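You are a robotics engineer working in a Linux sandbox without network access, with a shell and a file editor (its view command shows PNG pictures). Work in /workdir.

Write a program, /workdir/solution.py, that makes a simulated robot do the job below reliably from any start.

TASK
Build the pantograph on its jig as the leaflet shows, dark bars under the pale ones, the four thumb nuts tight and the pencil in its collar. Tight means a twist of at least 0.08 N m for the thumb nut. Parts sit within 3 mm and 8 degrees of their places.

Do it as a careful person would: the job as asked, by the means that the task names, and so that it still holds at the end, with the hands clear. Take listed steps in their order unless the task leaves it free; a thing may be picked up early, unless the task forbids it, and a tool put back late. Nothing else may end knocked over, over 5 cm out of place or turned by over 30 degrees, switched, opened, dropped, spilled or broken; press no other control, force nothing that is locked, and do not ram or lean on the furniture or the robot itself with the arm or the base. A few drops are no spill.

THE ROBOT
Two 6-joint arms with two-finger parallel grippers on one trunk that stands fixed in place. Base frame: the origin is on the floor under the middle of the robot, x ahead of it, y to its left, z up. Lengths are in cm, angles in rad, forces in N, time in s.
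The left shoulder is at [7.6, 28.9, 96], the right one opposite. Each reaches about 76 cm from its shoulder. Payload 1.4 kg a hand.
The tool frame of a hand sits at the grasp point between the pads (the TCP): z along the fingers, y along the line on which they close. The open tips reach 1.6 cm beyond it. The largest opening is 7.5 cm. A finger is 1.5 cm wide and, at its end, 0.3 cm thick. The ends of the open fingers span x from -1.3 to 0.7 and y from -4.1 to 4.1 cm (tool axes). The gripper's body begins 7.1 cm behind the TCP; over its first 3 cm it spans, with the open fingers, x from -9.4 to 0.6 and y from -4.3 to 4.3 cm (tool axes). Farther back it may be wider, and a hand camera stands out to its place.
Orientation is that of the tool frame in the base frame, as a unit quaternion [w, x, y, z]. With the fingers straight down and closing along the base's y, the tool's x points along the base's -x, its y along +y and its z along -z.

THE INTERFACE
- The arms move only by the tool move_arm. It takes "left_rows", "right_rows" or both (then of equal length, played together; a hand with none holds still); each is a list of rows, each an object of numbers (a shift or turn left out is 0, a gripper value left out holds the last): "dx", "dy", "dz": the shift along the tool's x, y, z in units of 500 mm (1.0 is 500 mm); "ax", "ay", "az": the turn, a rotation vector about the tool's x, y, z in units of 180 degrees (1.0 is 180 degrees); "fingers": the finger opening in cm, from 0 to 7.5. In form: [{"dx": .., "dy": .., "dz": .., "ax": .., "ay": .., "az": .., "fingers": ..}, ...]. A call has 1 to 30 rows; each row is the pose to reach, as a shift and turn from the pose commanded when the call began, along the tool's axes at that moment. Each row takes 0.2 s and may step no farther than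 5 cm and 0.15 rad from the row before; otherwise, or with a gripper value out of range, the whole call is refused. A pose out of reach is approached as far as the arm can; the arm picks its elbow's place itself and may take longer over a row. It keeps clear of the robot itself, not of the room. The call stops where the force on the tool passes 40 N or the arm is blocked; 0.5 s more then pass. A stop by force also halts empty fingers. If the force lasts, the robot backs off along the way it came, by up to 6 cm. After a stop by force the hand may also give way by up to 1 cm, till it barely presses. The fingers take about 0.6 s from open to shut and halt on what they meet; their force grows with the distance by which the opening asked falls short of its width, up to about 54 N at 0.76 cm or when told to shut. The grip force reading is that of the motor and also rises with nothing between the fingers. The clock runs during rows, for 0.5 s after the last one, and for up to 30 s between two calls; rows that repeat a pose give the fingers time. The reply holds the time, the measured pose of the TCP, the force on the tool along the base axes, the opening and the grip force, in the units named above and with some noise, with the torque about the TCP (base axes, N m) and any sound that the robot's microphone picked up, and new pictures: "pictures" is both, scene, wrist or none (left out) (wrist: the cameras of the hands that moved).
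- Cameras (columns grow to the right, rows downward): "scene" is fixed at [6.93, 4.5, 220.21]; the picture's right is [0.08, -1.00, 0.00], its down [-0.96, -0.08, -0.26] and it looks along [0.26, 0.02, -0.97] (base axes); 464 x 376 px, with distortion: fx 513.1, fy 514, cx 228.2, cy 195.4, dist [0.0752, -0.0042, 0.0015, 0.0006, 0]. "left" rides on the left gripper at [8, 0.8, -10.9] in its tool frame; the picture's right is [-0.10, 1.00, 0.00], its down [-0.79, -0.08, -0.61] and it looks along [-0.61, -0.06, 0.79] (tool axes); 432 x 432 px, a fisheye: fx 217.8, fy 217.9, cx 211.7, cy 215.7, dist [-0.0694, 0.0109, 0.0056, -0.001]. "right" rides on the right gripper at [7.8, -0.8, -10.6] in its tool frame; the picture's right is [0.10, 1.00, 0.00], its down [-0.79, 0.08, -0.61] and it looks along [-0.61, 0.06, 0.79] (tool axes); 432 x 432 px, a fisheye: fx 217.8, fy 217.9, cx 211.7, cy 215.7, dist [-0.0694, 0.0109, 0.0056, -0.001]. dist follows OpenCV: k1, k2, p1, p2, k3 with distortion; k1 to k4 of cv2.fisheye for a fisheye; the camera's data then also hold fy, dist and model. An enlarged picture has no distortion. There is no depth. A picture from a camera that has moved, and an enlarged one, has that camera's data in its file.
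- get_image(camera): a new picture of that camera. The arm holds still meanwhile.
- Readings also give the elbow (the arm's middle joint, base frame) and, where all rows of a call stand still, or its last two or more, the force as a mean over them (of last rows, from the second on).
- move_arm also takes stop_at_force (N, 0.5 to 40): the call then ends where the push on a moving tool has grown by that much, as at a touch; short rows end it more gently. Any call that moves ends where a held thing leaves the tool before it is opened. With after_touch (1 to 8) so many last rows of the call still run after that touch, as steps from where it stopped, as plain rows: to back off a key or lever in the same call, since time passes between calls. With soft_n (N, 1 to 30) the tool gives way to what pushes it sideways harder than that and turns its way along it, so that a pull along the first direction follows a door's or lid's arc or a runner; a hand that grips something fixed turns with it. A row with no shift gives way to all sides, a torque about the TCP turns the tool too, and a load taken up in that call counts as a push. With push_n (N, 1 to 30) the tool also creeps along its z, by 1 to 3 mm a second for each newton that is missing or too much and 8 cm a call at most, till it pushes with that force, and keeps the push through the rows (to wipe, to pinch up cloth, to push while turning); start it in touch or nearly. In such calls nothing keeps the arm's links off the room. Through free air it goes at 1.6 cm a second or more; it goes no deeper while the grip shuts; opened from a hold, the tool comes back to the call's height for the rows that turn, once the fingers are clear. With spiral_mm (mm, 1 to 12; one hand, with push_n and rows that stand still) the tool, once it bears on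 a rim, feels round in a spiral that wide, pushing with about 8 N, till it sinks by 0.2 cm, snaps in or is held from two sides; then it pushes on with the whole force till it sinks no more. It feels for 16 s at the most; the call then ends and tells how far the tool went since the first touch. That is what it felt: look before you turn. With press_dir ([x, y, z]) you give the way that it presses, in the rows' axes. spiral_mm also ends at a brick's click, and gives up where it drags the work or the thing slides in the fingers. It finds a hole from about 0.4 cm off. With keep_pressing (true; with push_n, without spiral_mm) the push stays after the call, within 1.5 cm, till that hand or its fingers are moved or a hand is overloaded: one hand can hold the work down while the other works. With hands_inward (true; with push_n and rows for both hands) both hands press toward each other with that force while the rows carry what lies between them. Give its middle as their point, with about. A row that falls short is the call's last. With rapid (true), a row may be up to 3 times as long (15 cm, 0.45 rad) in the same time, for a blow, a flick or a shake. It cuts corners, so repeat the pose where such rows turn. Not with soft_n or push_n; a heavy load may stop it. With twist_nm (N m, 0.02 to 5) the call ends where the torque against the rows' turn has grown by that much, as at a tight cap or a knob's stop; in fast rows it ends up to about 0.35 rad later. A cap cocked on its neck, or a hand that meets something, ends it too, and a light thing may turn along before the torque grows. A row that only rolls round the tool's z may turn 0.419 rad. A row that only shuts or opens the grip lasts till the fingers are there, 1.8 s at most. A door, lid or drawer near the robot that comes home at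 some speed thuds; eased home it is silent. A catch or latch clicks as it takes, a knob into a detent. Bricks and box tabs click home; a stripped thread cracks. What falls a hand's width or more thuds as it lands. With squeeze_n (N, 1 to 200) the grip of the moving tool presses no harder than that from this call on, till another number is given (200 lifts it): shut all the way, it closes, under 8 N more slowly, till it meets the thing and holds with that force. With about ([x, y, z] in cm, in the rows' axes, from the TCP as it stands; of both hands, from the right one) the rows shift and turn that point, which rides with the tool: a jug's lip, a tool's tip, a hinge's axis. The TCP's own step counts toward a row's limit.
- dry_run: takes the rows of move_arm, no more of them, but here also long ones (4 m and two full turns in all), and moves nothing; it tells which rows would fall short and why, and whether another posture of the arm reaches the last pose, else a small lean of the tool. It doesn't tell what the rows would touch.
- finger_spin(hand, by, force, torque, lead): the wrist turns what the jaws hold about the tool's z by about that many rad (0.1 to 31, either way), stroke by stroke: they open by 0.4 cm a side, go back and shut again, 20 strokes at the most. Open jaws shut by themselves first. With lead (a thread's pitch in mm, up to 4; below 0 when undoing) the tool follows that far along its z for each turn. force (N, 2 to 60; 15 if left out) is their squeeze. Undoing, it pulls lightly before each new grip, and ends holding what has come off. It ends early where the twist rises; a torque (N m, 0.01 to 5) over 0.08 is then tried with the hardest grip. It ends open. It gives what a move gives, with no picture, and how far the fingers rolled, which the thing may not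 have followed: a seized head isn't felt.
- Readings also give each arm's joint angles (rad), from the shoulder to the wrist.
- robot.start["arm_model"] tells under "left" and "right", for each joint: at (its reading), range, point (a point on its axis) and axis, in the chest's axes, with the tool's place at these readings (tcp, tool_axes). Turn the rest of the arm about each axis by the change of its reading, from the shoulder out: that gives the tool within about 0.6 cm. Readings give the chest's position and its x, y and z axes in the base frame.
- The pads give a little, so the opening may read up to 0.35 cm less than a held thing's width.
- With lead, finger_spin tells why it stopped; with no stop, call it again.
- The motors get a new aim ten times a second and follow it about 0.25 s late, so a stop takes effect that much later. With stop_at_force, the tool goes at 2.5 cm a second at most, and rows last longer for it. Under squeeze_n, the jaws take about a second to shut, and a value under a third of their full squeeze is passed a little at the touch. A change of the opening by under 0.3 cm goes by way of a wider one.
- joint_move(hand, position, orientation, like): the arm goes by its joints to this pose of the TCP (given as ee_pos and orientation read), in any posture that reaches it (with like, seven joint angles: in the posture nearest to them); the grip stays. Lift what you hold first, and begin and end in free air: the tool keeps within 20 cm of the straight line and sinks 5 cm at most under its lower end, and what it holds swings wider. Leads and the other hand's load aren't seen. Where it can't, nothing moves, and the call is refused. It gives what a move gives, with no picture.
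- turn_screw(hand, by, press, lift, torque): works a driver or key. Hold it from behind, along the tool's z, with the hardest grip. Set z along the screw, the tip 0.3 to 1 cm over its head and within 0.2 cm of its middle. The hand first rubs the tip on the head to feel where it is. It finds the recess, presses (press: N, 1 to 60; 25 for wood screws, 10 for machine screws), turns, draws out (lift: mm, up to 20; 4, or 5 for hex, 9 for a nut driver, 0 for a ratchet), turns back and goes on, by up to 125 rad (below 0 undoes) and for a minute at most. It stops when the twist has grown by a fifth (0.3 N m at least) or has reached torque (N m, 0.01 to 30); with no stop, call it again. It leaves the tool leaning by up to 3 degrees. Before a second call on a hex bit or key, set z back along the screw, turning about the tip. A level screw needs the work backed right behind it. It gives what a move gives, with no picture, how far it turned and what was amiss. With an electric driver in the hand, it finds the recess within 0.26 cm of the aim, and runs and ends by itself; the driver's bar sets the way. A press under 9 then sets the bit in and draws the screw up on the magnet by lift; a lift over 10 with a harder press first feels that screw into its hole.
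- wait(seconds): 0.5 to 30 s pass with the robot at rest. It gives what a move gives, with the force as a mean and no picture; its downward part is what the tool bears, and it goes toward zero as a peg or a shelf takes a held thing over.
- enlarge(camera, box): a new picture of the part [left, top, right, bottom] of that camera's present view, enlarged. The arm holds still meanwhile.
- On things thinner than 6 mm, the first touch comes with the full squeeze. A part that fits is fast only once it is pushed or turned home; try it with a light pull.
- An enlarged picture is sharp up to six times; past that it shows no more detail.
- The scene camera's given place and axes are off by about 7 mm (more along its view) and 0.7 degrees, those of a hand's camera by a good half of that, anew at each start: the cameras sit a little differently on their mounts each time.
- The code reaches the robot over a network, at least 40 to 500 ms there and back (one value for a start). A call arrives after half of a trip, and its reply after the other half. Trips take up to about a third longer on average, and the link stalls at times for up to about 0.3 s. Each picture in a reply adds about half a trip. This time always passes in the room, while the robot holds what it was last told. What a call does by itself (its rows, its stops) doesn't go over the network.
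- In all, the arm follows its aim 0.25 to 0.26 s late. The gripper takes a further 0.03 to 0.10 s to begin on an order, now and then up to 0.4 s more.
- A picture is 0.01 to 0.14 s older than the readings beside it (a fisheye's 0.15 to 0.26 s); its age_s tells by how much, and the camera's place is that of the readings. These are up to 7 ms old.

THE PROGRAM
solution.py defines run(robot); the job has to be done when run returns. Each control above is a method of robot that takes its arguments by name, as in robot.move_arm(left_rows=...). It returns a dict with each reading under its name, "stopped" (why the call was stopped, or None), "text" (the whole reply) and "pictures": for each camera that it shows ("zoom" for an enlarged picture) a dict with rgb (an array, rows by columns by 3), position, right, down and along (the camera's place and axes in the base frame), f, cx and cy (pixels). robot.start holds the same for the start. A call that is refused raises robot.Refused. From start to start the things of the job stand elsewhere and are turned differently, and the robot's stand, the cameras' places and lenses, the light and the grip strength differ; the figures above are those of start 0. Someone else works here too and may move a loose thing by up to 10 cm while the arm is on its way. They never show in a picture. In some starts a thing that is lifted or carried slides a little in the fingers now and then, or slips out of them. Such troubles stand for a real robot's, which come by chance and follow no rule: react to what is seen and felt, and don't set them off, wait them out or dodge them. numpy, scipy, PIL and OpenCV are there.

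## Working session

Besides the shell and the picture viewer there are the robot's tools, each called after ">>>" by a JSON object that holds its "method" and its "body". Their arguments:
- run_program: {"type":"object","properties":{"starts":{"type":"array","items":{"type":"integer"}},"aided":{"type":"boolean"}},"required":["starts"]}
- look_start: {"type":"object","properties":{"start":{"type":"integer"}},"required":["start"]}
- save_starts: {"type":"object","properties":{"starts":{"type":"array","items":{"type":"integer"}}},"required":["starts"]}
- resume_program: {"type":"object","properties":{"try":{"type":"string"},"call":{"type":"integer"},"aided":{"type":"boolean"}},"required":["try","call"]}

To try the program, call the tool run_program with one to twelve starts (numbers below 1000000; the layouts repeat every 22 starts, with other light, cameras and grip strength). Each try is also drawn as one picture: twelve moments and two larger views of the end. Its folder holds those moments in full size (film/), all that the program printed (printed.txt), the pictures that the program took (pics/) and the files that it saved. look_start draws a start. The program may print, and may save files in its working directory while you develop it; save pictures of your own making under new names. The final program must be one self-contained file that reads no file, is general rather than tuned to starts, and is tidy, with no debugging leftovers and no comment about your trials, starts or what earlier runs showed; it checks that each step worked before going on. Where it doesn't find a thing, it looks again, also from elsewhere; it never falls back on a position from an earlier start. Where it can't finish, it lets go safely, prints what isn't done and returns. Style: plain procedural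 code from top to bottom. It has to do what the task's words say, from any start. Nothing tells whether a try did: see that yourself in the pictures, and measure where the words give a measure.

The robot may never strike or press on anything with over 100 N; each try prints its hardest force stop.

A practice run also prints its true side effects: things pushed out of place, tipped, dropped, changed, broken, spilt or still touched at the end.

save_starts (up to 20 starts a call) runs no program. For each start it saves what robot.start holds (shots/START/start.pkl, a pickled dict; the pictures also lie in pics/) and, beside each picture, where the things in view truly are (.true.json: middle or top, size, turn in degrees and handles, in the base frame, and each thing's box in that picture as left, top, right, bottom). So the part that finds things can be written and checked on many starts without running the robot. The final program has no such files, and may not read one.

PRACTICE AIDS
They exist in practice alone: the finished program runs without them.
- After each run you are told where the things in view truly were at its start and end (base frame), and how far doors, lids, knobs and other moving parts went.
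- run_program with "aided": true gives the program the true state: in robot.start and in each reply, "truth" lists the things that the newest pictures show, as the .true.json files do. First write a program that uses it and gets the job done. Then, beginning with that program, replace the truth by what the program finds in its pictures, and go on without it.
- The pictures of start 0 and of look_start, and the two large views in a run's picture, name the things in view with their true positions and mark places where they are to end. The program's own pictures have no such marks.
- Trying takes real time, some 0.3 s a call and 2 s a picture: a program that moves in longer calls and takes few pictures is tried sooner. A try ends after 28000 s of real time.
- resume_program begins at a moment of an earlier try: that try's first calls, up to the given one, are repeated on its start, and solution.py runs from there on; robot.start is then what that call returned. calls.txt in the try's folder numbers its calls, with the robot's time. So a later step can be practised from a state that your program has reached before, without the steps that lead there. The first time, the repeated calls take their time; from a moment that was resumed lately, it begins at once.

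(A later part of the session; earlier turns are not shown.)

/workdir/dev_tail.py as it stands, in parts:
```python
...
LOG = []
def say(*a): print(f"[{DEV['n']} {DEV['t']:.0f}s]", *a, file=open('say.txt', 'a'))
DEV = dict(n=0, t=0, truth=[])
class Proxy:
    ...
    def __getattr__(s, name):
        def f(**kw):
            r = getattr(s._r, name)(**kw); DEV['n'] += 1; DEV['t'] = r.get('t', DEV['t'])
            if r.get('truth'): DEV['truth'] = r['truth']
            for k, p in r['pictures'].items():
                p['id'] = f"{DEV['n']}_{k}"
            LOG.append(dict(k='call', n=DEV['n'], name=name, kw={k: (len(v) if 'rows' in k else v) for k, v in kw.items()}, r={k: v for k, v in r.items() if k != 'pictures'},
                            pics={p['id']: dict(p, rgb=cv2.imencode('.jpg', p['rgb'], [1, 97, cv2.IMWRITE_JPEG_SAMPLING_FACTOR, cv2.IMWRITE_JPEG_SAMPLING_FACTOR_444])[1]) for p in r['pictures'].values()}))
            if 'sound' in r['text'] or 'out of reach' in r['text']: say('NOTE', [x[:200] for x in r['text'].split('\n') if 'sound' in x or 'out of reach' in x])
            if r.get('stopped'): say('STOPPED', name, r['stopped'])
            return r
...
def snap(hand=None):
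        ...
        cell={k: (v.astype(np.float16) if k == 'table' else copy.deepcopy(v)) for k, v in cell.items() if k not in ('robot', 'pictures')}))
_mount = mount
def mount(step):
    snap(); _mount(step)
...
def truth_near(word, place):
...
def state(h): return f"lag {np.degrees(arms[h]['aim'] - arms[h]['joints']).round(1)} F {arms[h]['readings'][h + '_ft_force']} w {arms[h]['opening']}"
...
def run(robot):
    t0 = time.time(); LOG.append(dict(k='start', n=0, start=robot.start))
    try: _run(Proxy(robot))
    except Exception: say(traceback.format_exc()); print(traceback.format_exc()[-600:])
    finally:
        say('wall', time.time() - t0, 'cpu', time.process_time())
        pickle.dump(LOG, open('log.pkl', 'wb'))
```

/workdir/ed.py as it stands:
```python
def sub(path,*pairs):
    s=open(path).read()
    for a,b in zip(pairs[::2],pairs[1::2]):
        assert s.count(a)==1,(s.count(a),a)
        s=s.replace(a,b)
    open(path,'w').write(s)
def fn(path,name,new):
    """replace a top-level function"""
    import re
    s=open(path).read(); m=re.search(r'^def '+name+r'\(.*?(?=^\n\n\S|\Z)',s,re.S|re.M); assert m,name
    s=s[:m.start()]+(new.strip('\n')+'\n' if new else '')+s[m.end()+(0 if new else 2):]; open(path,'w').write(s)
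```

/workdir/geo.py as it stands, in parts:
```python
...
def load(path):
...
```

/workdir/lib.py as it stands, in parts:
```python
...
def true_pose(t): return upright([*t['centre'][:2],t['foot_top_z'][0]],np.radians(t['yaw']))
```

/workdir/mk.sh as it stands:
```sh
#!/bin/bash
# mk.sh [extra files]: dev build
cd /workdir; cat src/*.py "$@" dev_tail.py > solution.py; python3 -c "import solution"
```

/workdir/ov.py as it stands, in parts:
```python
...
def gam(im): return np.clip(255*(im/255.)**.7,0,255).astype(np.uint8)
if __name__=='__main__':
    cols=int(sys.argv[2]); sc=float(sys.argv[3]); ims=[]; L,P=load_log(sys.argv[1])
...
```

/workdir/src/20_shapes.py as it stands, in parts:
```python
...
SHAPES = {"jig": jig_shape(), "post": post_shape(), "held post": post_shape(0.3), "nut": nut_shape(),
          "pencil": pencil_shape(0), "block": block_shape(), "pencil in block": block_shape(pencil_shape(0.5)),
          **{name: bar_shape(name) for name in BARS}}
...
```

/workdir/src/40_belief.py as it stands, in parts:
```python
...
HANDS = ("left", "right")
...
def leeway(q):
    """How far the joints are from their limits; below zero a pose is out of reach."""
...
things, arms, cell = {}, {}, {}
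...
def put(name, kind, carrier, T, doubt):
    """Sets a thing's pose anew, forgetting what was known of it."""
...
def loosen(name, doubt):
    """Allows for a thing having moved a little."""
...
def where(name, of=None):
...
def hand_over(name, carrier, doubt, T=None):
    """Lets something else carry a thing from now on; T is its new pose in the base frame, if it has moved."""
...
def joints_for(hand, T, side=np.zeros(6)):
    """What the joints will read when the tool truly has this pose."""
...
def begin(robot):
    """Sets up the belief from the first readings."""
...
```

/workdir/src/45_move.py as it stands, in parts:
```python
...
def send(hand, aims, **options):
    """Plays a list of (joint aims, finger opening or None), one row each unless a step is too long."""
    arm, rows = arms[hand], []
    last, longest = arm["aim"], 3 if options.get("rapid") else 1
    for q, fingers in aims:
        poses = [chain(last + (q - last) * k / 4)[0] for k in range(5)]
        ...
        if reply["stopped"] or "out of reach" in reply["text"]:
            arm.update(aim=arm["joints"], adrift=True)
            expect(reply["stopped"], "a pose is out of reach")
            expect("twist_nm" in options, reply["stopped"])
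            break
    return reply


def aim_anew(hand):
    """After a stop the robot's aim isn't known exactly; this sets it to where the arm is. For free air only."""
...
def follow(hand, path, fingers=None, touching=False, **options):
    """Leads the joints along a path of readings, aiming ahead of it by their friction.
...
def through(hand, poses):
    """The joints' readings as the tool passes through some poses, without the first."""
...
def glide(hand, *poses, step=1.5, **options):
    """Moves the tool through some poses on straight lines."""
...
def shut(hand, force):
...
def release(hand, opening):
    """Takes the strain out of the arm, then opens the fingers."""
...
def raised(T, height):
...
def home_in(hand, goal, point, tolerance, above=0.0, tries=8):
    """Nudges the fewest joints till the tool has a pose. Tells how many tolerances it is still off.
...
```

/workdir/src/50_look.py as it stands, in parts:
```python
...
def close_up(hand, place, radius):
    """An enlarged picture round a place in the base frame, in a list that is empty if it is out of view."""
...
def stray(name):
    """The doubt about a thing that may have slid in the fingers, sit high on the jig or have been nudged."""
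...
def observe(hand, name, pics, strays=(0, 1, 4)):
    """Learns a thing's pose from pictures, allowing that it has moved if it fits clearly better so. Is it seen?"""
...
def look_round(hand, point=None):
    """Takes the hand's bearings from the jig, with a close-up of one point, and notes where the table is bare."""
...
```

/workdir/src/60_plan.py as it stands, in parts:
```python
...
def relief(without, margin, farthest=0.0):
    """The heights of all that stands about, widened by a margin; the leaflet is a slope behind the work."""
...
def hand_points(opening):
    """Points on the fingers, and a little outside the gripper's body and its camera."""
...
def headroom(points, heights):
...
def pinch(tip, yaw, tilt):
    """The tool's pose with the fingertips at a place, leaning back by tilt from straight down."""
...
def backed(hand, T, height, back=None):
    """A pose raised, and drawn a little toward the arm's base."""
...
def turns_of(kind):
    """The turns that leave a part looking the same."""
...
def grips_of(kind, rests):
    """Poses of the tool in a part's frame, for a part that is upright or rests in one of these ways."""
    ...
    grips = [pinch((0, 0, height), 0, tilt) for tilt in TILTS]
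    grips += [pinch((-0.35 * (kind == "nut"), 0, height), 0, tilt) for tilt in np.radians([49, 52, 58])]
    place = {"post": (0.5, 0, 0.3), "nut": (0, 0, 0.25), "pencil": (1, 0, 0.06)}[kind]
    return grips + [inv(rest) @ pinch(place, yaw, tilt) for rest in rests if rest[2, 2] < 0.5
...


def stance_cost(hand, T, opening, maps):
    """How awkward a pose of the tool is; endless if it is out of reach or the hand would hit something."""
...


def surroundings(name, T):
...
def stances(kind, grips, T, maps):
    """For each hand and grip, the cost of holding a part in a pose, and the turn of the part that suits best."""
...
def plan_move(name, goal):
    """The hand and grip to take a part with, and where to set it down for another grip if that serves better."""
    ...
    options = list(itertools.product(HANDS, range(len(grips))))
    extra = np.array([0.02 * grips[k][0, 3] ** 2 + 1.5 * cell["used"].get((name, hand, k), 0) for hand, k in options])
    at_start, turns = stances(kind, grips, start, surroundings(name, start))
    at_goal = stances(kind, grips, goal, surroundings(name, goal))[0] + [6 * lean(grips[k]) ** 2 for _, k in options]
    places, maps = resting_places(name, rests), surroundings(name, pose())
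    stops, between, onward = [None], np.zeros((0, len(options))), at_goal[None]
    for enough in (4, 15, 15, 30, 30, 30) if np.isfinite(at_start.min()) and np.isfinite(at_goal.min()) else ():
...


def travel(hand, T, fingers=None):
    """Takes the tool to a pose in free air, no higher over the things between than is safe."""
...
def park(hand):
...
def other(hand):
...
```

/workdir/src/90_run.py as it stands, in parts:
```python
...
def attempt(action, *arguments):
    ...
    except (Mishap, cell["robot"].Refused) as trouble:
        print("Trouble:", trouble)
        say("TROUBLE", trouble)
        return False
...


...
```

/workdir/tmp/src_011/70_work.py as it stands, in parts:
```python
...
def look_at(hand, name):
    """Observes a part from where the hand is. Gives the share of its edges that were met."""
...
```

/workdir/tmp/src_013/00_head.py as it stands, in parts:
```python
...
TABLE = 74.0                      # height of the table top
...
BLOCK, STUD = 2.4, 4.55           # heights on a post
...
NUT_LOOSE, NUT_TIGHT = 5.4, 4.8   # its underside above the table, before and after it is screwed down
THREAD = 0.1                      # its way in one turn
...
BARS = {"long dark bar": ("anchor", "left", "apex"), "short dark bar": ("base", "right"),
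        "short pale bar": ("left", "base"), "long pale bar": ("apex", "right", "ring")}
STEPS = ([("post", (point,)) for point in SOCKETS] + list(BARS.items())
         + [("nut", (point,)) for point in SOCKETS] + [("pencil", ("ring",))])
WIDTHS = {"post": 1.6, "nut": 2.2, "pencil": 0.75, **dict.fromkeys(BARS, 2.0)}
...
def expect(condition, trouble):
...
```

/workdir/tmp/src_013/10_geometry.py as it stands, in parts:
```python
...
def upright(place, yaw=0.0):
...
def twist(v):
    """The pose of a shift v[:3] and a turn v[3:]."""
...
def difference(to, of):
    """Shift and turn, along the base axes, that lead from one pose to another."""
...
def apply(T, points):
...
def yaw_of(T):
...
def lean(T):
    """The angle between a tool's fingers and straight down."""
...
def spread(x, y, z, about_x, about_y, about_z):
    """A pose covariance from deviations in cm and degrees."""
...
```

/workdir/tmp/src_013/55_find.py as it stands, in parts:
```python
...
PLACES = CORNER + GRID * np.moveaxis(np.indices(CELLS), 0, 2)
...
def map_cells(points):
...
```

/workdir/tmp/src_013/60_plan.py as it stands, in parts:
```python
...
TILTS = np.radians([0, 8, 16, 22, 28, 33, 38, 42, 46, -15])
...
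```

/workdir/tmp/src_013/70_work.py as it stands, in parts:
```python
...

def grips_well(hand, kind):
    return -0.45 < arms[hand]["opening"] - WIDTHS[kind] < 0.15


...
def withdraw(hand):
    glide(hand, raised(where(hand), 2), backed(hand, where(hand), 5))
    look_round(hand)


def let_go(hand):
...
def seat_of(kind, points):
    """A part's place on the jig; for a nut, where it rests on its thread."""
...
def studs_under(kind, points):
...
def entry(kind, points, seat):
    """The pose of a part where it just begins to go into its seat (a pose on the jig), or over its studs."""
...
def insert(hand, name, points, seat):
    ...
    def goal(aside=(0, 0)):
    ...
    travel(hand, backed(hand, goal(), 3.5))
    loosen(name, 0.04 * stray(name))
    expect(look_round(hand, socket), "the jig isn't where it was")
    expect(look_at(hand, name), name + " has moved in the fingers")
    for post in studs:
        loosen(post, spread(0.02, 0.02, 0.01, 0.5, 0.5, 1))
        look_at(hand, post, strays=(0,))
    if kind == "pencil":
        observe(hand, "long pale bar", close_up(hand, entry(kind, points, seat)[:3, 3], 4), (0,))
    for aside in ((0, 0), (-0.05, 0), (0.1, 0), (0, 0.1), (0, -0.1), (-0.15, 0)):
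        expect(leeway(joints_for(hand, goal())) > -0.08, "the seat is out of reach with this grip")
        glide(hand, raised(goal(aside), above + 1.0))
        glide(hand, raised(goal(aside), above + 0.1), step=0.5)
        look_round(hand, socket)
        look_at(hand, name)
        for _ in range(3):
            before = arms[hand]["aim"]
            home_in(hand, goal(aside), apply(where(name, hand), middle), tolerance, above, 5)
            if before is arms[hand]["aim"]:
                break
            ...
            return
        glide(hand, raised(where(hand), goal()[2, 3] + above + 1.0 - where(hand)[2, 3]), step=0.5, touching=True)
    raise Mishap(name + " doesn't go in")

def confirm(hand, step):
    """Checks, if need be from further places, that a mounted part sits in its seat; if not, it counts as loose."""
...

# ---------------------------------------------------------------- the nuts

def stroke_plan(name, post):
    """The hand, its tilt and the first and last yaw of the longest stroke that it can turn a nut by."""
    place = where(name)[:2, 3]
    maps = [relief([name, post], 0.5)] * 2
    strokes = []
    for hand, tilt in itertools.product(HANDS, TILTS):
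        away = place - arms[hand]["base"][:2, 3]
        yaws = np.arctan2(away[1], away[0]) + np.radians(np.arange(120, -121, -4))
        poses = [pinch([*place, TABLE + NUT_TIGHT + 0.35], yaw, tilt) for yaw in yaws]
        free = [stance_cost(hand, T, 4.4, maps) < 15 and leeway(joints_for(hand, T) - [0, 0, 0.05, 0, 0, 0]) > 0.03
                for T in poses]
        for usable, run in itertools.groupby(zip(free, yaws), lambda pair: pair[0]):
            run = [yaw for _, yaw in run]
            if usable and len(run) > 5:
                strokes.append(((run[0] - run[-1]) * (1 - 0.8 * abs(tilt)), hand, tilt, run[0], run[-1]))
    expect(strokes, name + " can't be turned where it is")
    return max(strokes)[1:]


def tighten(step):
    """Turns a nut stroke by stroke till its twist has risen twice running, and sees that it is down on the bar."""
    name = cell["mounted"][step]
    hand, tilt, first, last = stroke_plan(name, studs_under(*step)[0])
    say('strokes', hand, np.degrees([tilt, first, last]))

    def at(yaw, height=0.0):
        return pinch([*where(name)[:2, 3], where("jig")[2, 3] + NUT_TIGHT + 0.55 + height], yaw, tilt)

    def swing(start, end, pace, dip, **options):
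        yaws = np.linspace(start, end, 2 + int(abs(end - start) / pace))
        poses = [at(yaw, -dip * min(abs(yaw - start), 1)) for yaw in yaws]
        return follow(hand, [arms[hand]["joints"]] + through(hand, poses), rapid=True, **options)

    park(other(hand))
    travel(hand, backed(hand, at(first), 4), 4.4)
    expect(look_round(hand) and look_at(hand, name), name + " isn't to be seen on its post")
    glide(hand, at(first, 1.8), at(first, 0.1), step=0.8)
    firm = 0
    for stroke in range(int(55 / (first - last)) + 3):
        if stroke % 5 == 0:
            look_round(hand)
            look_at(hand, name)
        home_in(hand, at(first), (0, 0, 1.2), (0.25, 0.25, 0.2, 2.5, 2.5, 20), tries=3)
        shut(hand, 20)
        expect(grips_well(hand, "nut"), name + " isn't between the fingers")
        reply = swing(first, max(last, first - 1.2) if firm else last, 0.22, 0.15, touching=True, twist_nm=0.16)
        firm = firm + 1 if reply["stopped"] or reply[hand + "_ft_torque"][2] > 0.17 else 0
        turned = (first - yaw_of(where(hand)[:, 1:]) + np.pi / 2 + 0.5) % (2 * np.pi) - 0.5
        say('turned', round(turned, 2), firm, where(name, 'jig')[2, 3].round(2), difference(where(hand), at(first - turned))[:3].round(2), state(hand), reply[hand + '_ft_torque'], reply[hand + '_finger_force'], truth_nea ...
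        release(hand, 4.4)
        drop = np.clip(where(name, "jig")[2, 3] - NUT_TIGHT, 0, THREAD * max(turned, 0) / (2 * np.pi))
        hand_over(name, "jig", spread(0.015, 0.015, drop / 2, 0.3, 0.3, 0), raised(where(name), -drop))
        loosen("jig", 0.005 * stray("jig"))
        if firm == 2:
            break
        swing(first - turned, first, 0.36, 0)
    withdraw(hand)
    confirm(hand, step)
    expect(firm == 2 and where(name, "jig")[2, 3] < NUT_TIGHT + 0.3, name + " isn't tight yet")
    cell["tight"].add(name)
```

```bash
cd /workdir && python3 - <<'E'
from ed import *
sub('src/45_move.py','''            arm.update(aim=arm["joints"], adrift=True)
            expect(reply["stopped"], "a pose is out of reach")
            expect("twist_nm" in options, reply["stopped"])
            break
''','''            foreseen = "twist_nm" in options if reply["stopped"] else arm["adrift"]
            arm.update(aim=arm["joints"], adrift=True)
            expect(foreseen, reply["stopped"] or "a pose is out of reach")
            break
''')
sub('src/70_work.py','''backed(hand, where(hand), 5))
    look_round(hand)
''','''backed(hand, where(hand), 5))
    aim_anew(hand)
    look_round(hand)
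''','''    loosen(name, 0.04 * stray(name))
    expect(look_round(hand, socket), "the jig isn't where it was")
    expect(look_at(hand, name), name + " has moved in the fingers")
    for post in studs:
        loosen(post, spread(0.02, 0.02, 0.01, 0.5, 0.5, 1))
        look_at(hand, post, strays=(0,))
    if kind == "pencil":
        observe(hand, "long pale bar", close_up(hand, entry(kind, points, seat)[:3, 3], 4), (0,))
    for aside in ((0, 0), (-0.05, 0), (0.1, 0), (0, 0.1), (0, -0.1), (-0.15, 0)):
''','''    for aside in ((0, 0), (-0.05, 0), (0.1, 0), (0, 0.1), (0, -0.1), (-0.15, 0)):
        loosen(name, 0.04 * stray(name))
        expect(look_round(hand, socket), "the jig isn't where it was")
        expect(look_at(hand, name), name + " has moved in the fingers")
        for post in studs:
            loosen(post, spread(0.02, 0.02, 0.01, 0.5, 0.5, 1))
            look_at(hand, post, strays=(0,))
        if kind == "pencil":
            observe(hand, "long pale bar", close_up(hand, entry(kind, points, seat)[:3, 3], 4), (0,))
''','''        look_round(hand, socket)
        look_at(hand, name)
''','''        look_round(hand, socket)
        if kind in BARS:
            look_at(hand, name)
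''','''        glide(hand, raised(where(hand), goal()[2, 3] + above + 1.0 - where(hand)[2, 3]), step=0.5, touching=True)
''','''        glide(hand, raised(where(hand), goal()[2, 3] + above + 1.0 - where(hand)[2, 3]), backed(hand, goal(), 3.5),
              step=0.5, touching=True)
''')
fn('src/70_work.py','stroke_plan','''
def stroke_plan(name, post):
    """The hand, its tilt and the first and last yaw of the best stroke that it can turn a nut by."""
    place = where(name)[:2, 3]
    maps = [relief([name, post], 0.5)] * 2
    strokes = []
    for hand, tilt in itertools.product(HANDS, TILTS):
        away = place - arms[hand]["base"][:2, 3]
        yaws = np.arctan2(away[1], away[0]) + np.radians(np.arange(120, -121, -4))
        poses = [pinch([*place, TABLE + NUT_TIGHT + 0.35], yaw, tilt) for yaw in yaws]
        clear = [stance_cost(hand, T, 4.4, maps) < 15 for T in poses]
        for bend, worth in ((0.2, 1.0), (0.05, 0.55)):
            free = [leeway(joints_for(hand, T) - [0, 0, bend, 0, 0, 0]) > 0.03 for T in poses]
            for usable, run in itertools.groupby(zip(np.logical_and(clear, free), yaws), lambda pair: pair[0]):
                run = [yaw for _, yaw in run]
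                if usable and len(run) > 5:
                    strokes.append((worth * (run[0] - run[-1]) * (1 - 0.8 * abs(tilt)), hand, tilt, run[0], run[-1]))
    expect(strokes, name + " can't be turned where it is")
    return max(strokes)[1:]
''')
fn('src/70_work.py','tighten','''
def tighten(step):
    """Turns a nut stroke by stroke till its twist rises, then sees that it is down on the bar and tries the twist."""
    name = cell["mounted"][step]
    hand, tilt, first, last = stroke_plan(name, studs_under(*step)[0])
    say('strokes', hand, np.degrees([tilt, first, last]))

    def gap():
        return where(name, "jig")[2, 3] - NUT_TIGHT

    def at(yaw, height=0.0):
        return pinch([*where(name)[:2, 3], where("jig")[2, 3] + NUT_TIGHT + 0.55 + height], yaw, tilt)

    def approach():
        travel(hand, backed(hand, at(first), 4), 4.4)
        expect(look_round(hand) and look_at(hand, name), name + " isn't to be seen on its post")
        glide(hand, at(first, 1.8), at(first, 0.1), step=0.8)
        look_round(hand)
        look_at(hand, name)

    def swing(start, end, pace, dip, **options):
        yaws = np.linspace(start, end, 2 + int(abs(end - start) / pace))
        poses = [at(yaw, -dip * min(abs(yaw - start), 1)) for yaw in yaws]
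        return follow(hand, [arms[hand]["joints"]] + through(hand, poses), rapid=True, **options)

    def turn(end, pace, squeeze, **options):
        """Grips, turns, lets go and goes back. Tells whether the nut resisted."""
        home_in(hand, at(first), (0, 0, 1.2), (0.25, 0.25, 0.2, 2.5, 2.5, 20), tries=3)
        shut(hand, squeeze)
        expect(grips_well(hand, "nut"), name + " isn't between the fingers")
        reply = swing(first, end, pace, 0.15, touching=True, **options)
        turned = (first - yaw_of(where(hand)[:, 1:]) + np.pi / 2 + 0.5) % (2 * np.pi) - 0.5
        say('turned', round(turned, 2), gap().round(2), difference(where(hand), at(first - turned))[:3].round(2), state(hand), reply[hand + '_ft_torque'], reply[hand + '_finger_force'], truth_near('nut', where(name)[:3, 3]))
        release(hand, 4.4)
        drop = np.clip(gap(), 0, THREAD * max(turned, 0) / (2 * np.pi))
        hand_over(name, "jig", spread(0.015, 0.015, drop / 2, 0.3, 0.3, 0), raised(where(name), -drop))
        loosen("jig", 0.005 * stray("jig"))
        if reply["stopped"]:
            withdraw(hand)
            approach()
        else:
            swing(first - turned, first, 0.36, 0)
        return bool(reply["stopped"]) or reply[hand + "_ft_torque"][2] > FIRM

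    park(other(hand))
    approach()
    for stroke in range(int(55 / (first - last)) + 3):
        if stroke % 4 == 3:
            look_round(hand)
            look_at(hand, name)
        resists = turn(last, 0.22, 22, twist_nm=0.2) if gap() > 0.3 else turn(last, 0.14, 36, twist_nm=0.16)
        tight = resists and gap() < 0.25 and any(turn(first - angle, 0.04, 45) for angle in (0.15, 0.25))
        if tight:
            break
    withdraw(hand)
    confirm(hand, step)
    expect(tight and gap() < 0.3, name + " isn't tight yet")
    cell["tight"].add(name)
''')
sub('src/70_work.py','''the nuts

''','''the nuts

FIRM = 0.23    # N m: a reading of the twist that is well over 0.08 even with the joints' friction taken off


''')
E
./mk.sh; cat t8.py | head -60; cat lib.py | head -70
```

```text
# offline planning over layouts
from lib import *
import lib,sys
src=open('dev_tail.py').read(); exec(src[src.index('def from_truth'):src.index('_run = run')],lib.__dict__)
for i in map(int,sys.argv[1:]):
    class R:
        start=pickle.load(open(f'shots/{i}/start.pkl','rb'))
        def get_image(camera): return dict(truth=json.load(open(f'shots/{i}/pics/000_scene.true.json'))['things'])
    begin(R); lib.from_truth(); out=[]; t0=time.time()
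    for kind,points in [('post',(p,)) for p in SOCKETS]+list(BARS.items())+[('nut',(p,)) for p in SOCKETS]+[('pencil',('ring',))]:
        seat=seat_of(kind,points); s=''
        for _ in range(3):
            loose=[n for n,t in things.items() if t['kind']==kind and t['carrier'] is None]
            if not loose: s='none'; break
            plan,name=min(((plan_move(n,where('jig')@seat),n) for n in loose),key=lambda p:p[0]['cost'])
            s+=f"{plan['hand'][0].upper()}{np.degrees(np.arccos(-plan['grip'][2,2])):.0f}:{plan['cost']:.0f}"+('' if plan['final'] else '>')
            hand_over(name,'jig' if plan['final'] else None,np.zeros((6,6)),plan['goal'])
            if plan['final']: break
        if kind=='post': cell.setdefault('posts',{})[points[0]]=name
        if kind=='nut' and loose:
            try: h,t,a,b=stroke_plan(name,cell['posts'][points[0]]); s+=f"[{h[0]}{np.degrees(t):.0f},{np.degrees(a-b):.0f}]"
            except ValueError: s+='[none]'
        out.append(s)
    print(i,' '.join(out[:4]),'|',' '.join(out[4:8]),'|',' '.join(out[8:12]),'|',out[12],f'{time.time()-t0:.0f}s',flush=True)
import glob,os,pickle,json,time
os.environ['OPENBLAS_NUM_THREADS']='1'
from geo import load,save,tile,plot,read,rz
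for f in sorted(glob.glob('/workdir/src/*.py')): exec(compile(open(f).read(),f,'exec'))
def overlay(pic,frame,group,others,sc=1.5,im=None,col=(0,255,255)):
    if im is None: im=cv2.resize(pic['rgb'],None,fx=sc,fy=sc,interpolation=cv2.INTER_CUBIC)
    E=visible_edges([pic],frame,group,others)
    for p in project(pic,apply(frame,E[:,:3])): cv2.circle(im,tuple((((p+.5)*sc-.5)*16).astype(int).tolist()),8,col,-1,cv2.LINE_AA,4)
    return im
def label(im,t): cv2.putText(im,str(t),(2,12),0,.45,(0,0,0),3); cv2.putText(im,str(t),(2,12),0,.45,(0,255,0)); return im
def true_pose(t): return upright([*t['centre'][:2],t['foot_top_z'][0]],np.radians(t['yaw']))
```

```bash
cd /workdir && cat > t8.py <<'E'
# offline planning over layouts
from lib import *
import lib,sys
from multiprocessing import Pool
def setup(i):
    class R: start=pickle.load(open(f'shots/{i}/start.pkl','rb'))
    begin(R); seen=[]; n={}
    for cam in ('scene','left','right'):
        for t in json.load(open(f'shots/{i}/pics/000_{cam}.true.json'))['things']:
            if t['centre'] in seen: continue
            seen.append(t['centre']); kind={'pantograph jig':'jig','pivot post':'post','thumb nut':'nut','red pencil stub':'pencil'}.get(t['name'],t['name'])
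            if kind not in SHAPES: continue
            name=kind
            if kind in('post','nut'): name=f'{kind} {n.get(kind,0)}'; n[kind]=n.get(kind,0)+1
            put(name,kind,None,true_pose(t),np.eye(6)*1e-6)
            if kind=='pencil': put('block','block',None,raised(true_pose(t),-.5),np.eye(6)*1e-6)
    j=where('jig')[:2,3]; cell['table'][:]=(PLACES[...,0]>j[0]-21)&(PLACES[...,0]<j[0]+15)&(abs(PLACES[...,1]-j[1])<45)
    mid=np.mean([where(b)[:2,3] for b in BARS if b in things],0); cell['table'][0]*=norm(PLACES-mid,axis=2)>13
def go(i):
    setup(i); out=[]; t0=time.time()
    for step in STEPS:
        kind,points=step; seat=seat_of(kind,points); s=''
        for _ in range(5):
            loose=[n for n,t in things.items() if t['kind']==kind and t['carrier'] is None]
            if not loose: s='none'; break
            plan=min((plan_move(n,where('jig')@seat) for n in loose),key=lambda p:p['cost']); name=plan['name']
            s+=f"{plan['hand'][0].upper()}{np.degrees(lean(where(name)@plan['grip'])):.0f}:{plan['cost']:.0f}"+('' if plan['stop'] is None else '>')
            if plan['cost']>14: s+='@%.0f,%.0f'%tuple(where(name)[:2,3])
            if plan['stop'] is None: hand_over(name,'jig',0,where('jig')@seat); cell['mounted'][step]=name; break
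            hand_over(name,None,0,plan['stop'])
        if kind=='nut' and loose:
            try: h,t,a,b=stroke_plan(name,cell['mounted'].get(('post',points))); s+=f"[{h[0]}{np.degrees(t):.0f},{np.degrees(a-b):.0f}]"
            except Mishap: s+='[none]'
            hand_over(name,'jig',0,raised(where(name),-.6))
        out.append(s)
    print(i,' '.join(out[:4]),'|',' '.join(out[4:8]),'|',' '.join(out[8:12]),'|',out[12],f'{time.time()-t0:.0f}s',flush=True)
if __name__=='__main__': Pool(2).map(go,list(map(int,sys.argv[1:])),1)
E
python3 t8.py $(seq 0 21)
```

```text
1 R8:1 R8:1 R0:0 R0:0 | L0:0 L8:0 L0:1 L16:3>R0:1 | R16:1[r16,168] L8:0[l0,232] R0:0[r0,232] R0:0[r0,232] | R22:1 12s
0 R22:1 R16:1 R0:0 R28:3 | L8:0 L8:0 L0:1 L16:3>R8:1 | R22:1[r33,120] L8:0[l8,224] R8:0[r0,232] R8:0[r0,232] | R22:1 13s
2 R28:2 R16:1 R8:0 R49:5>R0:0 | R22:3 L0:3>R8:1 R28:3 L8:4>R8:1 | R28:2[r38,96] R16:1[r22,144] R16:1[r16,184] R33:3[r0,232] | R52:9 14s
3 R8:1 R8:1 R0:0 R15:2 | L0:0 L8:0 L0:1 L22:4>R0:1 | R22:1[r16,168] L8:0[l0,232] L22:1[r0,232] R0:2[r0,232] | R8:0 15s
4 R22:2 R16:1 R49:5>R0:0 R46:4>R0:0 | L8:0 L8:1 L0:1 L0:3>R0:0 | R22:1[r33,120] R16:1[l8,224] R8:1[r0,232] R22:1[r0,232] | R8:0 15s
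5 L8:0 L0:0 L33:3 R42:4>L0:0 | L0:1 L8:1 L0:0 L8:6>L0:3 | L8:0[l8,224] L0:0[l0,232] L8:0[l0,232] L22:1[l0,232] | L38:4 14s
7 R0:0 R0:1 R22:2 R28:3 | L8:0 L8:0 L0:3 L0:1 | R0:0[r0,232] R0:0[r0,232] R16:1[l0,232] R15:2[r8,224] | R33:3 11s
6 R28:2 R16:1 R0:0 R46:4>R0:0 | L8:0 L8:1 L0:1 L0:3>R0:0 | R22:1[r33,120] L8:0[l8,224] R8:0[r0,232] R28:3[r0,232] | R16:1 15s
8 L8:0 L0:0 L16:1 L28:2 | L0:1 L16:1 L0:0 L8:5 | L8:0[l8,224] L22:2[l0,232] L22:2[l0,232] L28:2[l0,232] | L16:1 10s
9 R22:2 R16:1 R0:1 R0:0 | L8:0 L8:0 L0:1 L0:8>R15:6>R0:1 | R22:1[r33,120] R16:1[l8,224] R8:0[r0,232] R8:1[r0,232] | R28:2 13s
10 R22:2 R16:1 R28:3 R33:4 | L8:0 L8:0 L0:1 L0:3>R0:0 | R22:1[r33,120] L8:0[l8,224] R8:0[r0,232] R8:1[r0,232] | R8:0 11s
12 R0:0 R0:0 R8:0 R16:1 | R16:3 L0:4>R8:1 R28:3 R22:3 | R0:0[r0,232] R8:0[r0,232] R22:1[r8,224] R33:3[r22,136] | R42:6 9s
11 R8:0 R8:1 R0:3>L8:1 R38:5 | L16:1 L16:1 L8:4>R16:1 L8:1 | R8:0[r8,224] R16:1[r16,176] R28:3[l16,176] R33:4[r42,80] | R58:9 16s
13 R0:0 R0:0 R8:1 R38:4>R8:0 | R16:3 L22:2 R16:1 R22:4 | R0:0[r0,232] R8:0[r0,232] R22:2[r0,232] R28:2[r8,224] | R28:2 11s
14 R22:2 R16:2 R22:2 L0:inf@69,-32 | L8:0 L8:2 L0:1 L0:4>R8:0 | R22:1[r33,120] L8:0[l8,224] R8:0[r0,232] R33:3[r0,232] | R16:1 11s
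16 R38:4 R28:3 R16:1 R8:0 | L16:2 L28:3 L28:5>R16:1 L8:4>R8:1 | R38:4[r46,80] R28:2[r38,96] R16:1[r22,144] R8:0[r8,224] | R42:6 14s
15 L38:4 L16:1 R28:2 R22:3 | L8:1 L16:1 L8:1 L8:4>R16:2 | L38:4[l46,80] R22:3>L16:1[l22,136] R42:5[r38,104] R49:5>L8:0[l8,224] | R28:2 50s
18 R33:4 R28:3 R8:0 R33:5>R8:0 | L8:1 L16:1 L0:2 L8:3>R8:1 | R33:3[r42,96] L16:1[l16,136] R8:1[r8,224] R52:6>R8:0[r0,232] | R16:1 27s
17 R22:2 R16:1 R8:0 R46:5>R0:0 | L16:2 L8:3>R0:1 L16:3>R8:0 L8:3>R8:1 | R28:2[r38,112] R16:1[r22,136] R33:3[r8,224] R49:37>@74,-38R8:0[r0,232] | R33:3 63s
20 L8:0 L0:0 L22:1 L28:2 | L0:1 L8:2 L0:0 L0:1 | L8:0[l8,224] L8:0[l0,232] L8:0[l0,232] L8:1[l0,232] | R22:1 10s
19 R8:0 R0:0 R16:1 R22:2 | L16:1 L16:1 L0:3>R8:0 L0:1 | R8:0[r0,232] R8:0[r0,232] R16:1[l8,224] R28:2[r33,136] | R42:5 10s
21 R22:2 R16:1 R16:2 R38:4>R0:0 | L8:0 L8:0 L0:1 L0:3>R0:0 | R22:1[r33,120] R16:1[l8,224] R28:2[r0,232] R28:2[r0,232] | R0:0 13s
```

```bash
cd /workdir && cat > t30.py <<'E'
from t8 import *
np.set_printoptions(suppress=True,linewidth=200,precision=2)
for i,kind,p in ((14,'post',(69,-32)),(17,'nut',(74,-38)),(18,'nut',(74,-30)),(15,'nut',(74,-20))):
    setup(i); name=min((n for n in things if things[n]['kind']==kind),key=lambda n:norm(where(n)[:2,3]-p)); T=where(name)
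    for n in list(things):
        if things[n]['kind'] in ('post',kind) and n!=name: del things[n]
    print(i,name,T[:3,3],np.degrees(yaw_of(T)).round(),'jig',where('jig')[:2,3],[(n,where(n)[:2,3]) for n in things if things[n]['kind'] in SHAPES and 0<norm(where(n)[:2,3]-T[:2,3])<13],arms['right']['base'][:2,3])
    maps=surroundings(name,T); rows=[]
    for g in grips_of(kind,[]):
        best=[]
        for turn in turns_of(kind):
            U=T@turn@g; q=joints_for('right',U); pts=apply(U,hand_points(WIDTHS[kind]+1.4)); k=(pts[:,2]-maps[0][map_cells(pts)]).argmin()
            best.append((round(leeway(q),2),round(leeway(joints_for('right',backed('right',U,8))),2),round(headroom(pts,maps[0]),2),hand_points(WIDTHS[kind]+1.4)[k].round(1).tolist(),np.degrees(q).round().tolist()))
        if max(best)[0]>-.25: print('  ',np.degrees(lean(g)).round(),*max(best))
E
python3 t30.py
```

```text
14 post 2 [ 68.6 -31.6  74. ] -58.0 jig [45.7 -3. ] [('pencil', array([ 59.1, -34.8])), ('block', array([ 59.1, -34.8])), ('nut 1', array([ 66.8, -22.5]))] [  6. -30.]
   38.0 0.04 0.26 -1.74 [5.0, 2.1, -9.5] [-6.0, 77.0, 34.0, 37.0, 68.0, -31.0]
   42.0 0.27 0.43 -2.01 [4.3, 2.1, -9.5] [-6.0, 71.0, 47.0, 27.0, 65.0, -30.0]
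   46.0 0.42 0.57 -2.23 [3.6, 2.1, -9.5] [-7.0, 68.0, 56.0, 17.0, 63.0, -29.0]
   49.0 0.52 0.66 -2.77 [3.6, 2.1, -9.5] [-8.0, 66.0, 61.0, 11.0, 61.0, -28.0]
   52.0 0.6 0.74 -2.77 [2.9, 2.1, -9.5] [-8.0, 65.0, 66.0, 5.0, 59.0, -27.0]
   58.0 0.73 0.82 -3.27 [2.2, 2.1, -9.5] [-9.0, 64.0, 74.0, -7.0, 56.0, -25.0]
17 nut 2 [ 74.4 -38.   74. ] -179.0 jig [ 52.4 -14.5] [('pencil', array([ 66.6, -39.7])), ('block', array([ 66.6, -39.7]))] [  6. -30.]
   49.0 0.1 0.37 -0.6 [9.1, 1.4, -9.8] [-5.0, 80.0, 37.0, 14.0, 97.0, 6.0]
   52.0 0.26 0.5 -4.61 [1.2, -3.8, -5.8] [-5.0, 76.0, 46.0, 6.0, 97.0, 5.0]
   58.0 0.47 0.69 -5.28 [1.2, -3.8, -5.8] [-5.0, 73.0, 59.0, -9.0, 98.0, 5.0]
18 nut 2 [ 75.5 -34.5  74. ] -123.0 jig [50.7 -3. ] [] [  6. -30.]
   49.0 -0.06 0.29 -1.56 [10.5, 1.4, -13.0] [-4.0, 84.0, 28.0, 19.0, 89.0, -1.0]
   52.0 0.16 0.43 -2.48 [10.5, 0.7, -13.0] [-4.0, 79.0, 41.0, 8.0, 89.0, -1.0]
   58.0 0.41 0.64 -4.33 [10.5, 0.7, -13.0] [-4.0, 75.0, 55.0, -7.0, 89.0, -0.0]
15 nut 1 [ 72.7 -18.4  74. ] 59.0 jig [55.7  7. ] [('pencil', array([ 61.2, -15.8])), ('block', array([ 61.2, -15.8]))] [  6. -30.]
   46.0 0.06 0.34 0.38 [0.6, -1.8, 1.6] [9.0, 80.0, 35.0, 19.0, 87.0, -3.0]
   49.0 0.29 0.5 0.38 [0.6, -1.8, 1.6] [9.0, 74.0, 48.0, 8.0, 86.0, -3.0]
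   52.0 0.41 0.61 0.38 [0.6, -1.8, 1.6] [9.0, 72.0, 55.0, 1.0, 86.0, -3.0]
   58.0 0.59 0.79 -0.86 [9.1, -2.1, -9.8] [9.0, 70.0, 66.0, -13.0, 86.0, -3.0]
```

```bash
cd /workdir && cat > t31.py <<'E'
from t8 import *
np.set_printoptions(suppress=True,linewidth=220,precision=1)
for i,kind,p in ((17,'nut',(74,-38)),(18,'nut',(74,-30))):
    setup(i); name=min((n for n in things if things[n]['kind']==kind),key=lambda n:norm(where(n)[:2,3]-p)); T=where(name)
    for n in list(things):
        if things[n]['kind'] in ('post',kind) and n!=name: del things[n]
    maps=surroundings(name,T); print(where('pencil')[:3,3]); ys=range(-25,26,5); print('  ',*[f'{y:9d}' for y in ys])
    for tilt in (47,49,51,53,55,58):
        row=[]
        for yaw in ys:
            U=upright(T[:3,3],np.radians(yaw))@pinch((-.35,0,.35),0,np.radians(tilt)); row.append(f"{leeway(joints_for('right',U)):.2f}/{headroom(apply(U,hand_points(3.6)),maps[0]):.1f}".replace('0.','.').rjust(9))
        print(tilt,*row)
E
python3 t31.py
```

```text
[ 66.6 -39.7  74.5]
         -25       -20       -15       -10        -5         0         5        10        15        20        25
47 -.31/-4.1 -.22/-4.4  -.09/-.2  -.05/-.1   -.04/.1   -.07/.4   -.16/.4   -.31/.4   -.31/.4   -.31/.4   -.31/.4
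49 -.07/-4.6  .03/-4.6  .09/-4.3   .12/-.6   .12/-.1   .10/-.1    .05/.2   -.03/.4   -.23/.4   -.31/.2  -.31/-.1
51  .09/-4.5  .16/-4.8  .21/-4.5  .23/-1.1   .23/-.3  .22/-4.2   .18/-.0    .12/.3    .02/.3  -.21/-.0  -.31/-.3
53  .20/-5.0  .26/-5.0  .30/-4.7  .32/-4.7  .32/-4.4  .31/-4.4   .27/-.5   .22/-.2    .14/.1   .01/-.5 -.31/-4.4
55  .28/-5.2  .34/-5.4  .37/-5.2  .39/-4.9  .39/-4.7  .38/-4.7   .35/-.7   .31/-.4   .24/-.4   .13/-.7 -.04/-4.7
58  .39/-5.5  .44/-5.7  .47/-5.5  .49/-5.3  .49/-5.3  .48/-5.3   .45/-.9   .41/-.9   .34/-.9  .26/-5.1  .13/-5.3
[ 55.7 -31.1  74.5]
         -25       -20       -15       -10        -5         0         5        10        15        20        25
47   -.31/.4  -.31/-.9  -.31/-.9  -.31/-.9  -.31/-.9  -.31/-.9   -.31/.4   -.31/.4   -.31/.4   -.31/.4   -.31/.4
49   -.31/.4 -.31/-1.6 -.19/-1.6 -.09/-1.6 -.06/-1.6 -.07/-1.6   -.12/.4   -.31/.4   -.31/.4   -.31/.4   -.31/.4
51   -.31/.4 -.05/-2.2  .04/-2.2  .09/-2.2  .10/-2.2  .10/-2.2    .07/.4    .00/.4   -.13/.4   -.31/.4   -.31/.4
53   -.01/.4  .10/-2.8  .16/-2.8  .20/-2.8  .21/-2.8  .21/-2.8    .18/.4    .14/.4    .05/.4   -.10/.4   -.31/.4
55   .12/-.1  .20/-3.4  .26/-3.4  .29/-3.4  .30/-3.4  .30/-3.4   .28/-.1   .23/-.1   .17/-.1   .06/-.1  -.14/-.1
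58   .25/-.9  .32/-4.3  .37/-4.3  .40/-4.3  .41/-4.3  .40/-4.3   .38/-.9   .35/-.9   .29/-.9   .21/-.9   .08/-.9
```

```bash
cd /workdir && python3 - <<'E'
from ed import *
sub('src/60_plan.py','''    grips += [pinch((-0.35 * (kind == "nut"), 0, height), 0, tilt) for tilt in np.radians([49, 52, 58])]
''','''    grips += [upright((0, 0, 0), yaw) @ pinch((-0.35 * (kind == "nut"), 0, height), 0, tilt)
              for yaw in np.radians([0, 5, 10] if kind == "nut" else [0]) for tilt in np.radians([49, 51, 53, 58])]
    if kind == "post":
        grips += [pinch((0, 0, BLOCK + 0.25), yaw, tilt)
                  for yaw in np.radians([22, 45, 68]) for tilt in np.radians([0, 22, 38, 44, 51])]
''','''def stance_cost(''','''def by_stud(kind, grip):
    return kind == "post" and grip[2, 3] > BLOCK + 1.3


def stance_cost(''','''    at_goal = stances(kind, grips, goal, surroundings(name, goal))[0] + [6 * lean(grips[k]) ** 2 for _, k in options]
''','''    at_goal = stances(kind, grips, goal, surroundings(name, goal))[0]
    at_goal += [6 * lean(grips[k]) ** 2 + 8 * by_stud(kind, grips[k]) for _, k in options]
''','''0.02 * grips[k][0, 3] ** 2 + 1.5 * cell["used"].get((name, hand, k), 0) for hand, k in options])''',
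'''0.02 * grips[k][0, 3] ** 2 + 3 * by_stud(kind, grips[k]) + 1.5 * cell["used"].get((name, hand, k), 0)
                      for hand, k in options])''')
sub('src/70_work.py','''def grips_well(hand, kind):
    return -0.45 < arms[hand]["opening"] - WIDTHS[kind] < 0.15''','''def grips_well(hand, width):
    return -min(0.45, 0.6 * width) < arms[hand]["opening"] - width < 0.15''',
'grips_well(hand, kind)','grips_well(hand, 0.6 if by_stud(kind, grip) else WIDTHS[kind])','grips_well(hand, "nut")','grips_well(hand, WIDTHS["nut"])')
sub('src/90_run.py','''        print("Trouble:", trouble)
''','''        print("Trouble:", str(trouble).split(";")[0])
''')
E
python3 t8.py 14 17 18 2; ./mk.sh
```

```text
14 R22:2 R16:2 R22:2 R38:7>R0:0 | L8:0 L8:2 L0:1 L0:4>R8:0 | R22:1[r33,120] L8:0[l8,224] R8:0[r0,232] R33:3[r0,232] | R16:1 20s
17 R22:2 R16:1 R8:0 R46:5>R0:0 | L16:2 L8:3>R0:1 L16:3>R8:0 L8:3>R8:1 | R28:2[r38,112] R16:1[r22,136] R33:3[r8,224] R51:7>R8:0[r0,232] | R33:3 45s
18 R33:4 R28:3 R8:0 R33:5>R8:0 | L8:1 L16:1 L0:2 L8:3>R8:1 | R33:3[r42,96] L16:1[l16,136] R8:1[r8,224] R53:5>R8:0[r0,232] | R16:1 44s
2 R28:2 R16:1 R8:0 R49:5>R0:0 | R22:3 L0:3>R8:1 R28:3 L8:4>R8:1 | R28:2[r38,96] R16:1[r22,144] R16:1[r16,184] R33:3[r0,232] | R53:9 19s
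```

```bash
cd /workdir && python3 - <<'E'
from ed import *
sub('dev_tail.py','''            r = getattr(s._r, name)(**kw);''','''            if DEV['t'] > 3100 or DEV.get('troubles', 0) > 9: raise RuntimeError('dev limit')
            r = getattr(s._r, name)(**kw);''','''def say(*a): print(''','''def say(*a): DEV['troubles'] = DEV.get('troubles', 0) + (str(a[0]) == 'TROUBLE'); print(''',
'''_mount = mount
''','''_mount, _tighten = mount, tighten
def tighten(step):
    snap(); _tighten(step)
''','print(traceback.format_exc()[-600:])','print(traceback.format_exc()[-100:])')
E
./mk.sh
```

```text
(no output)
```

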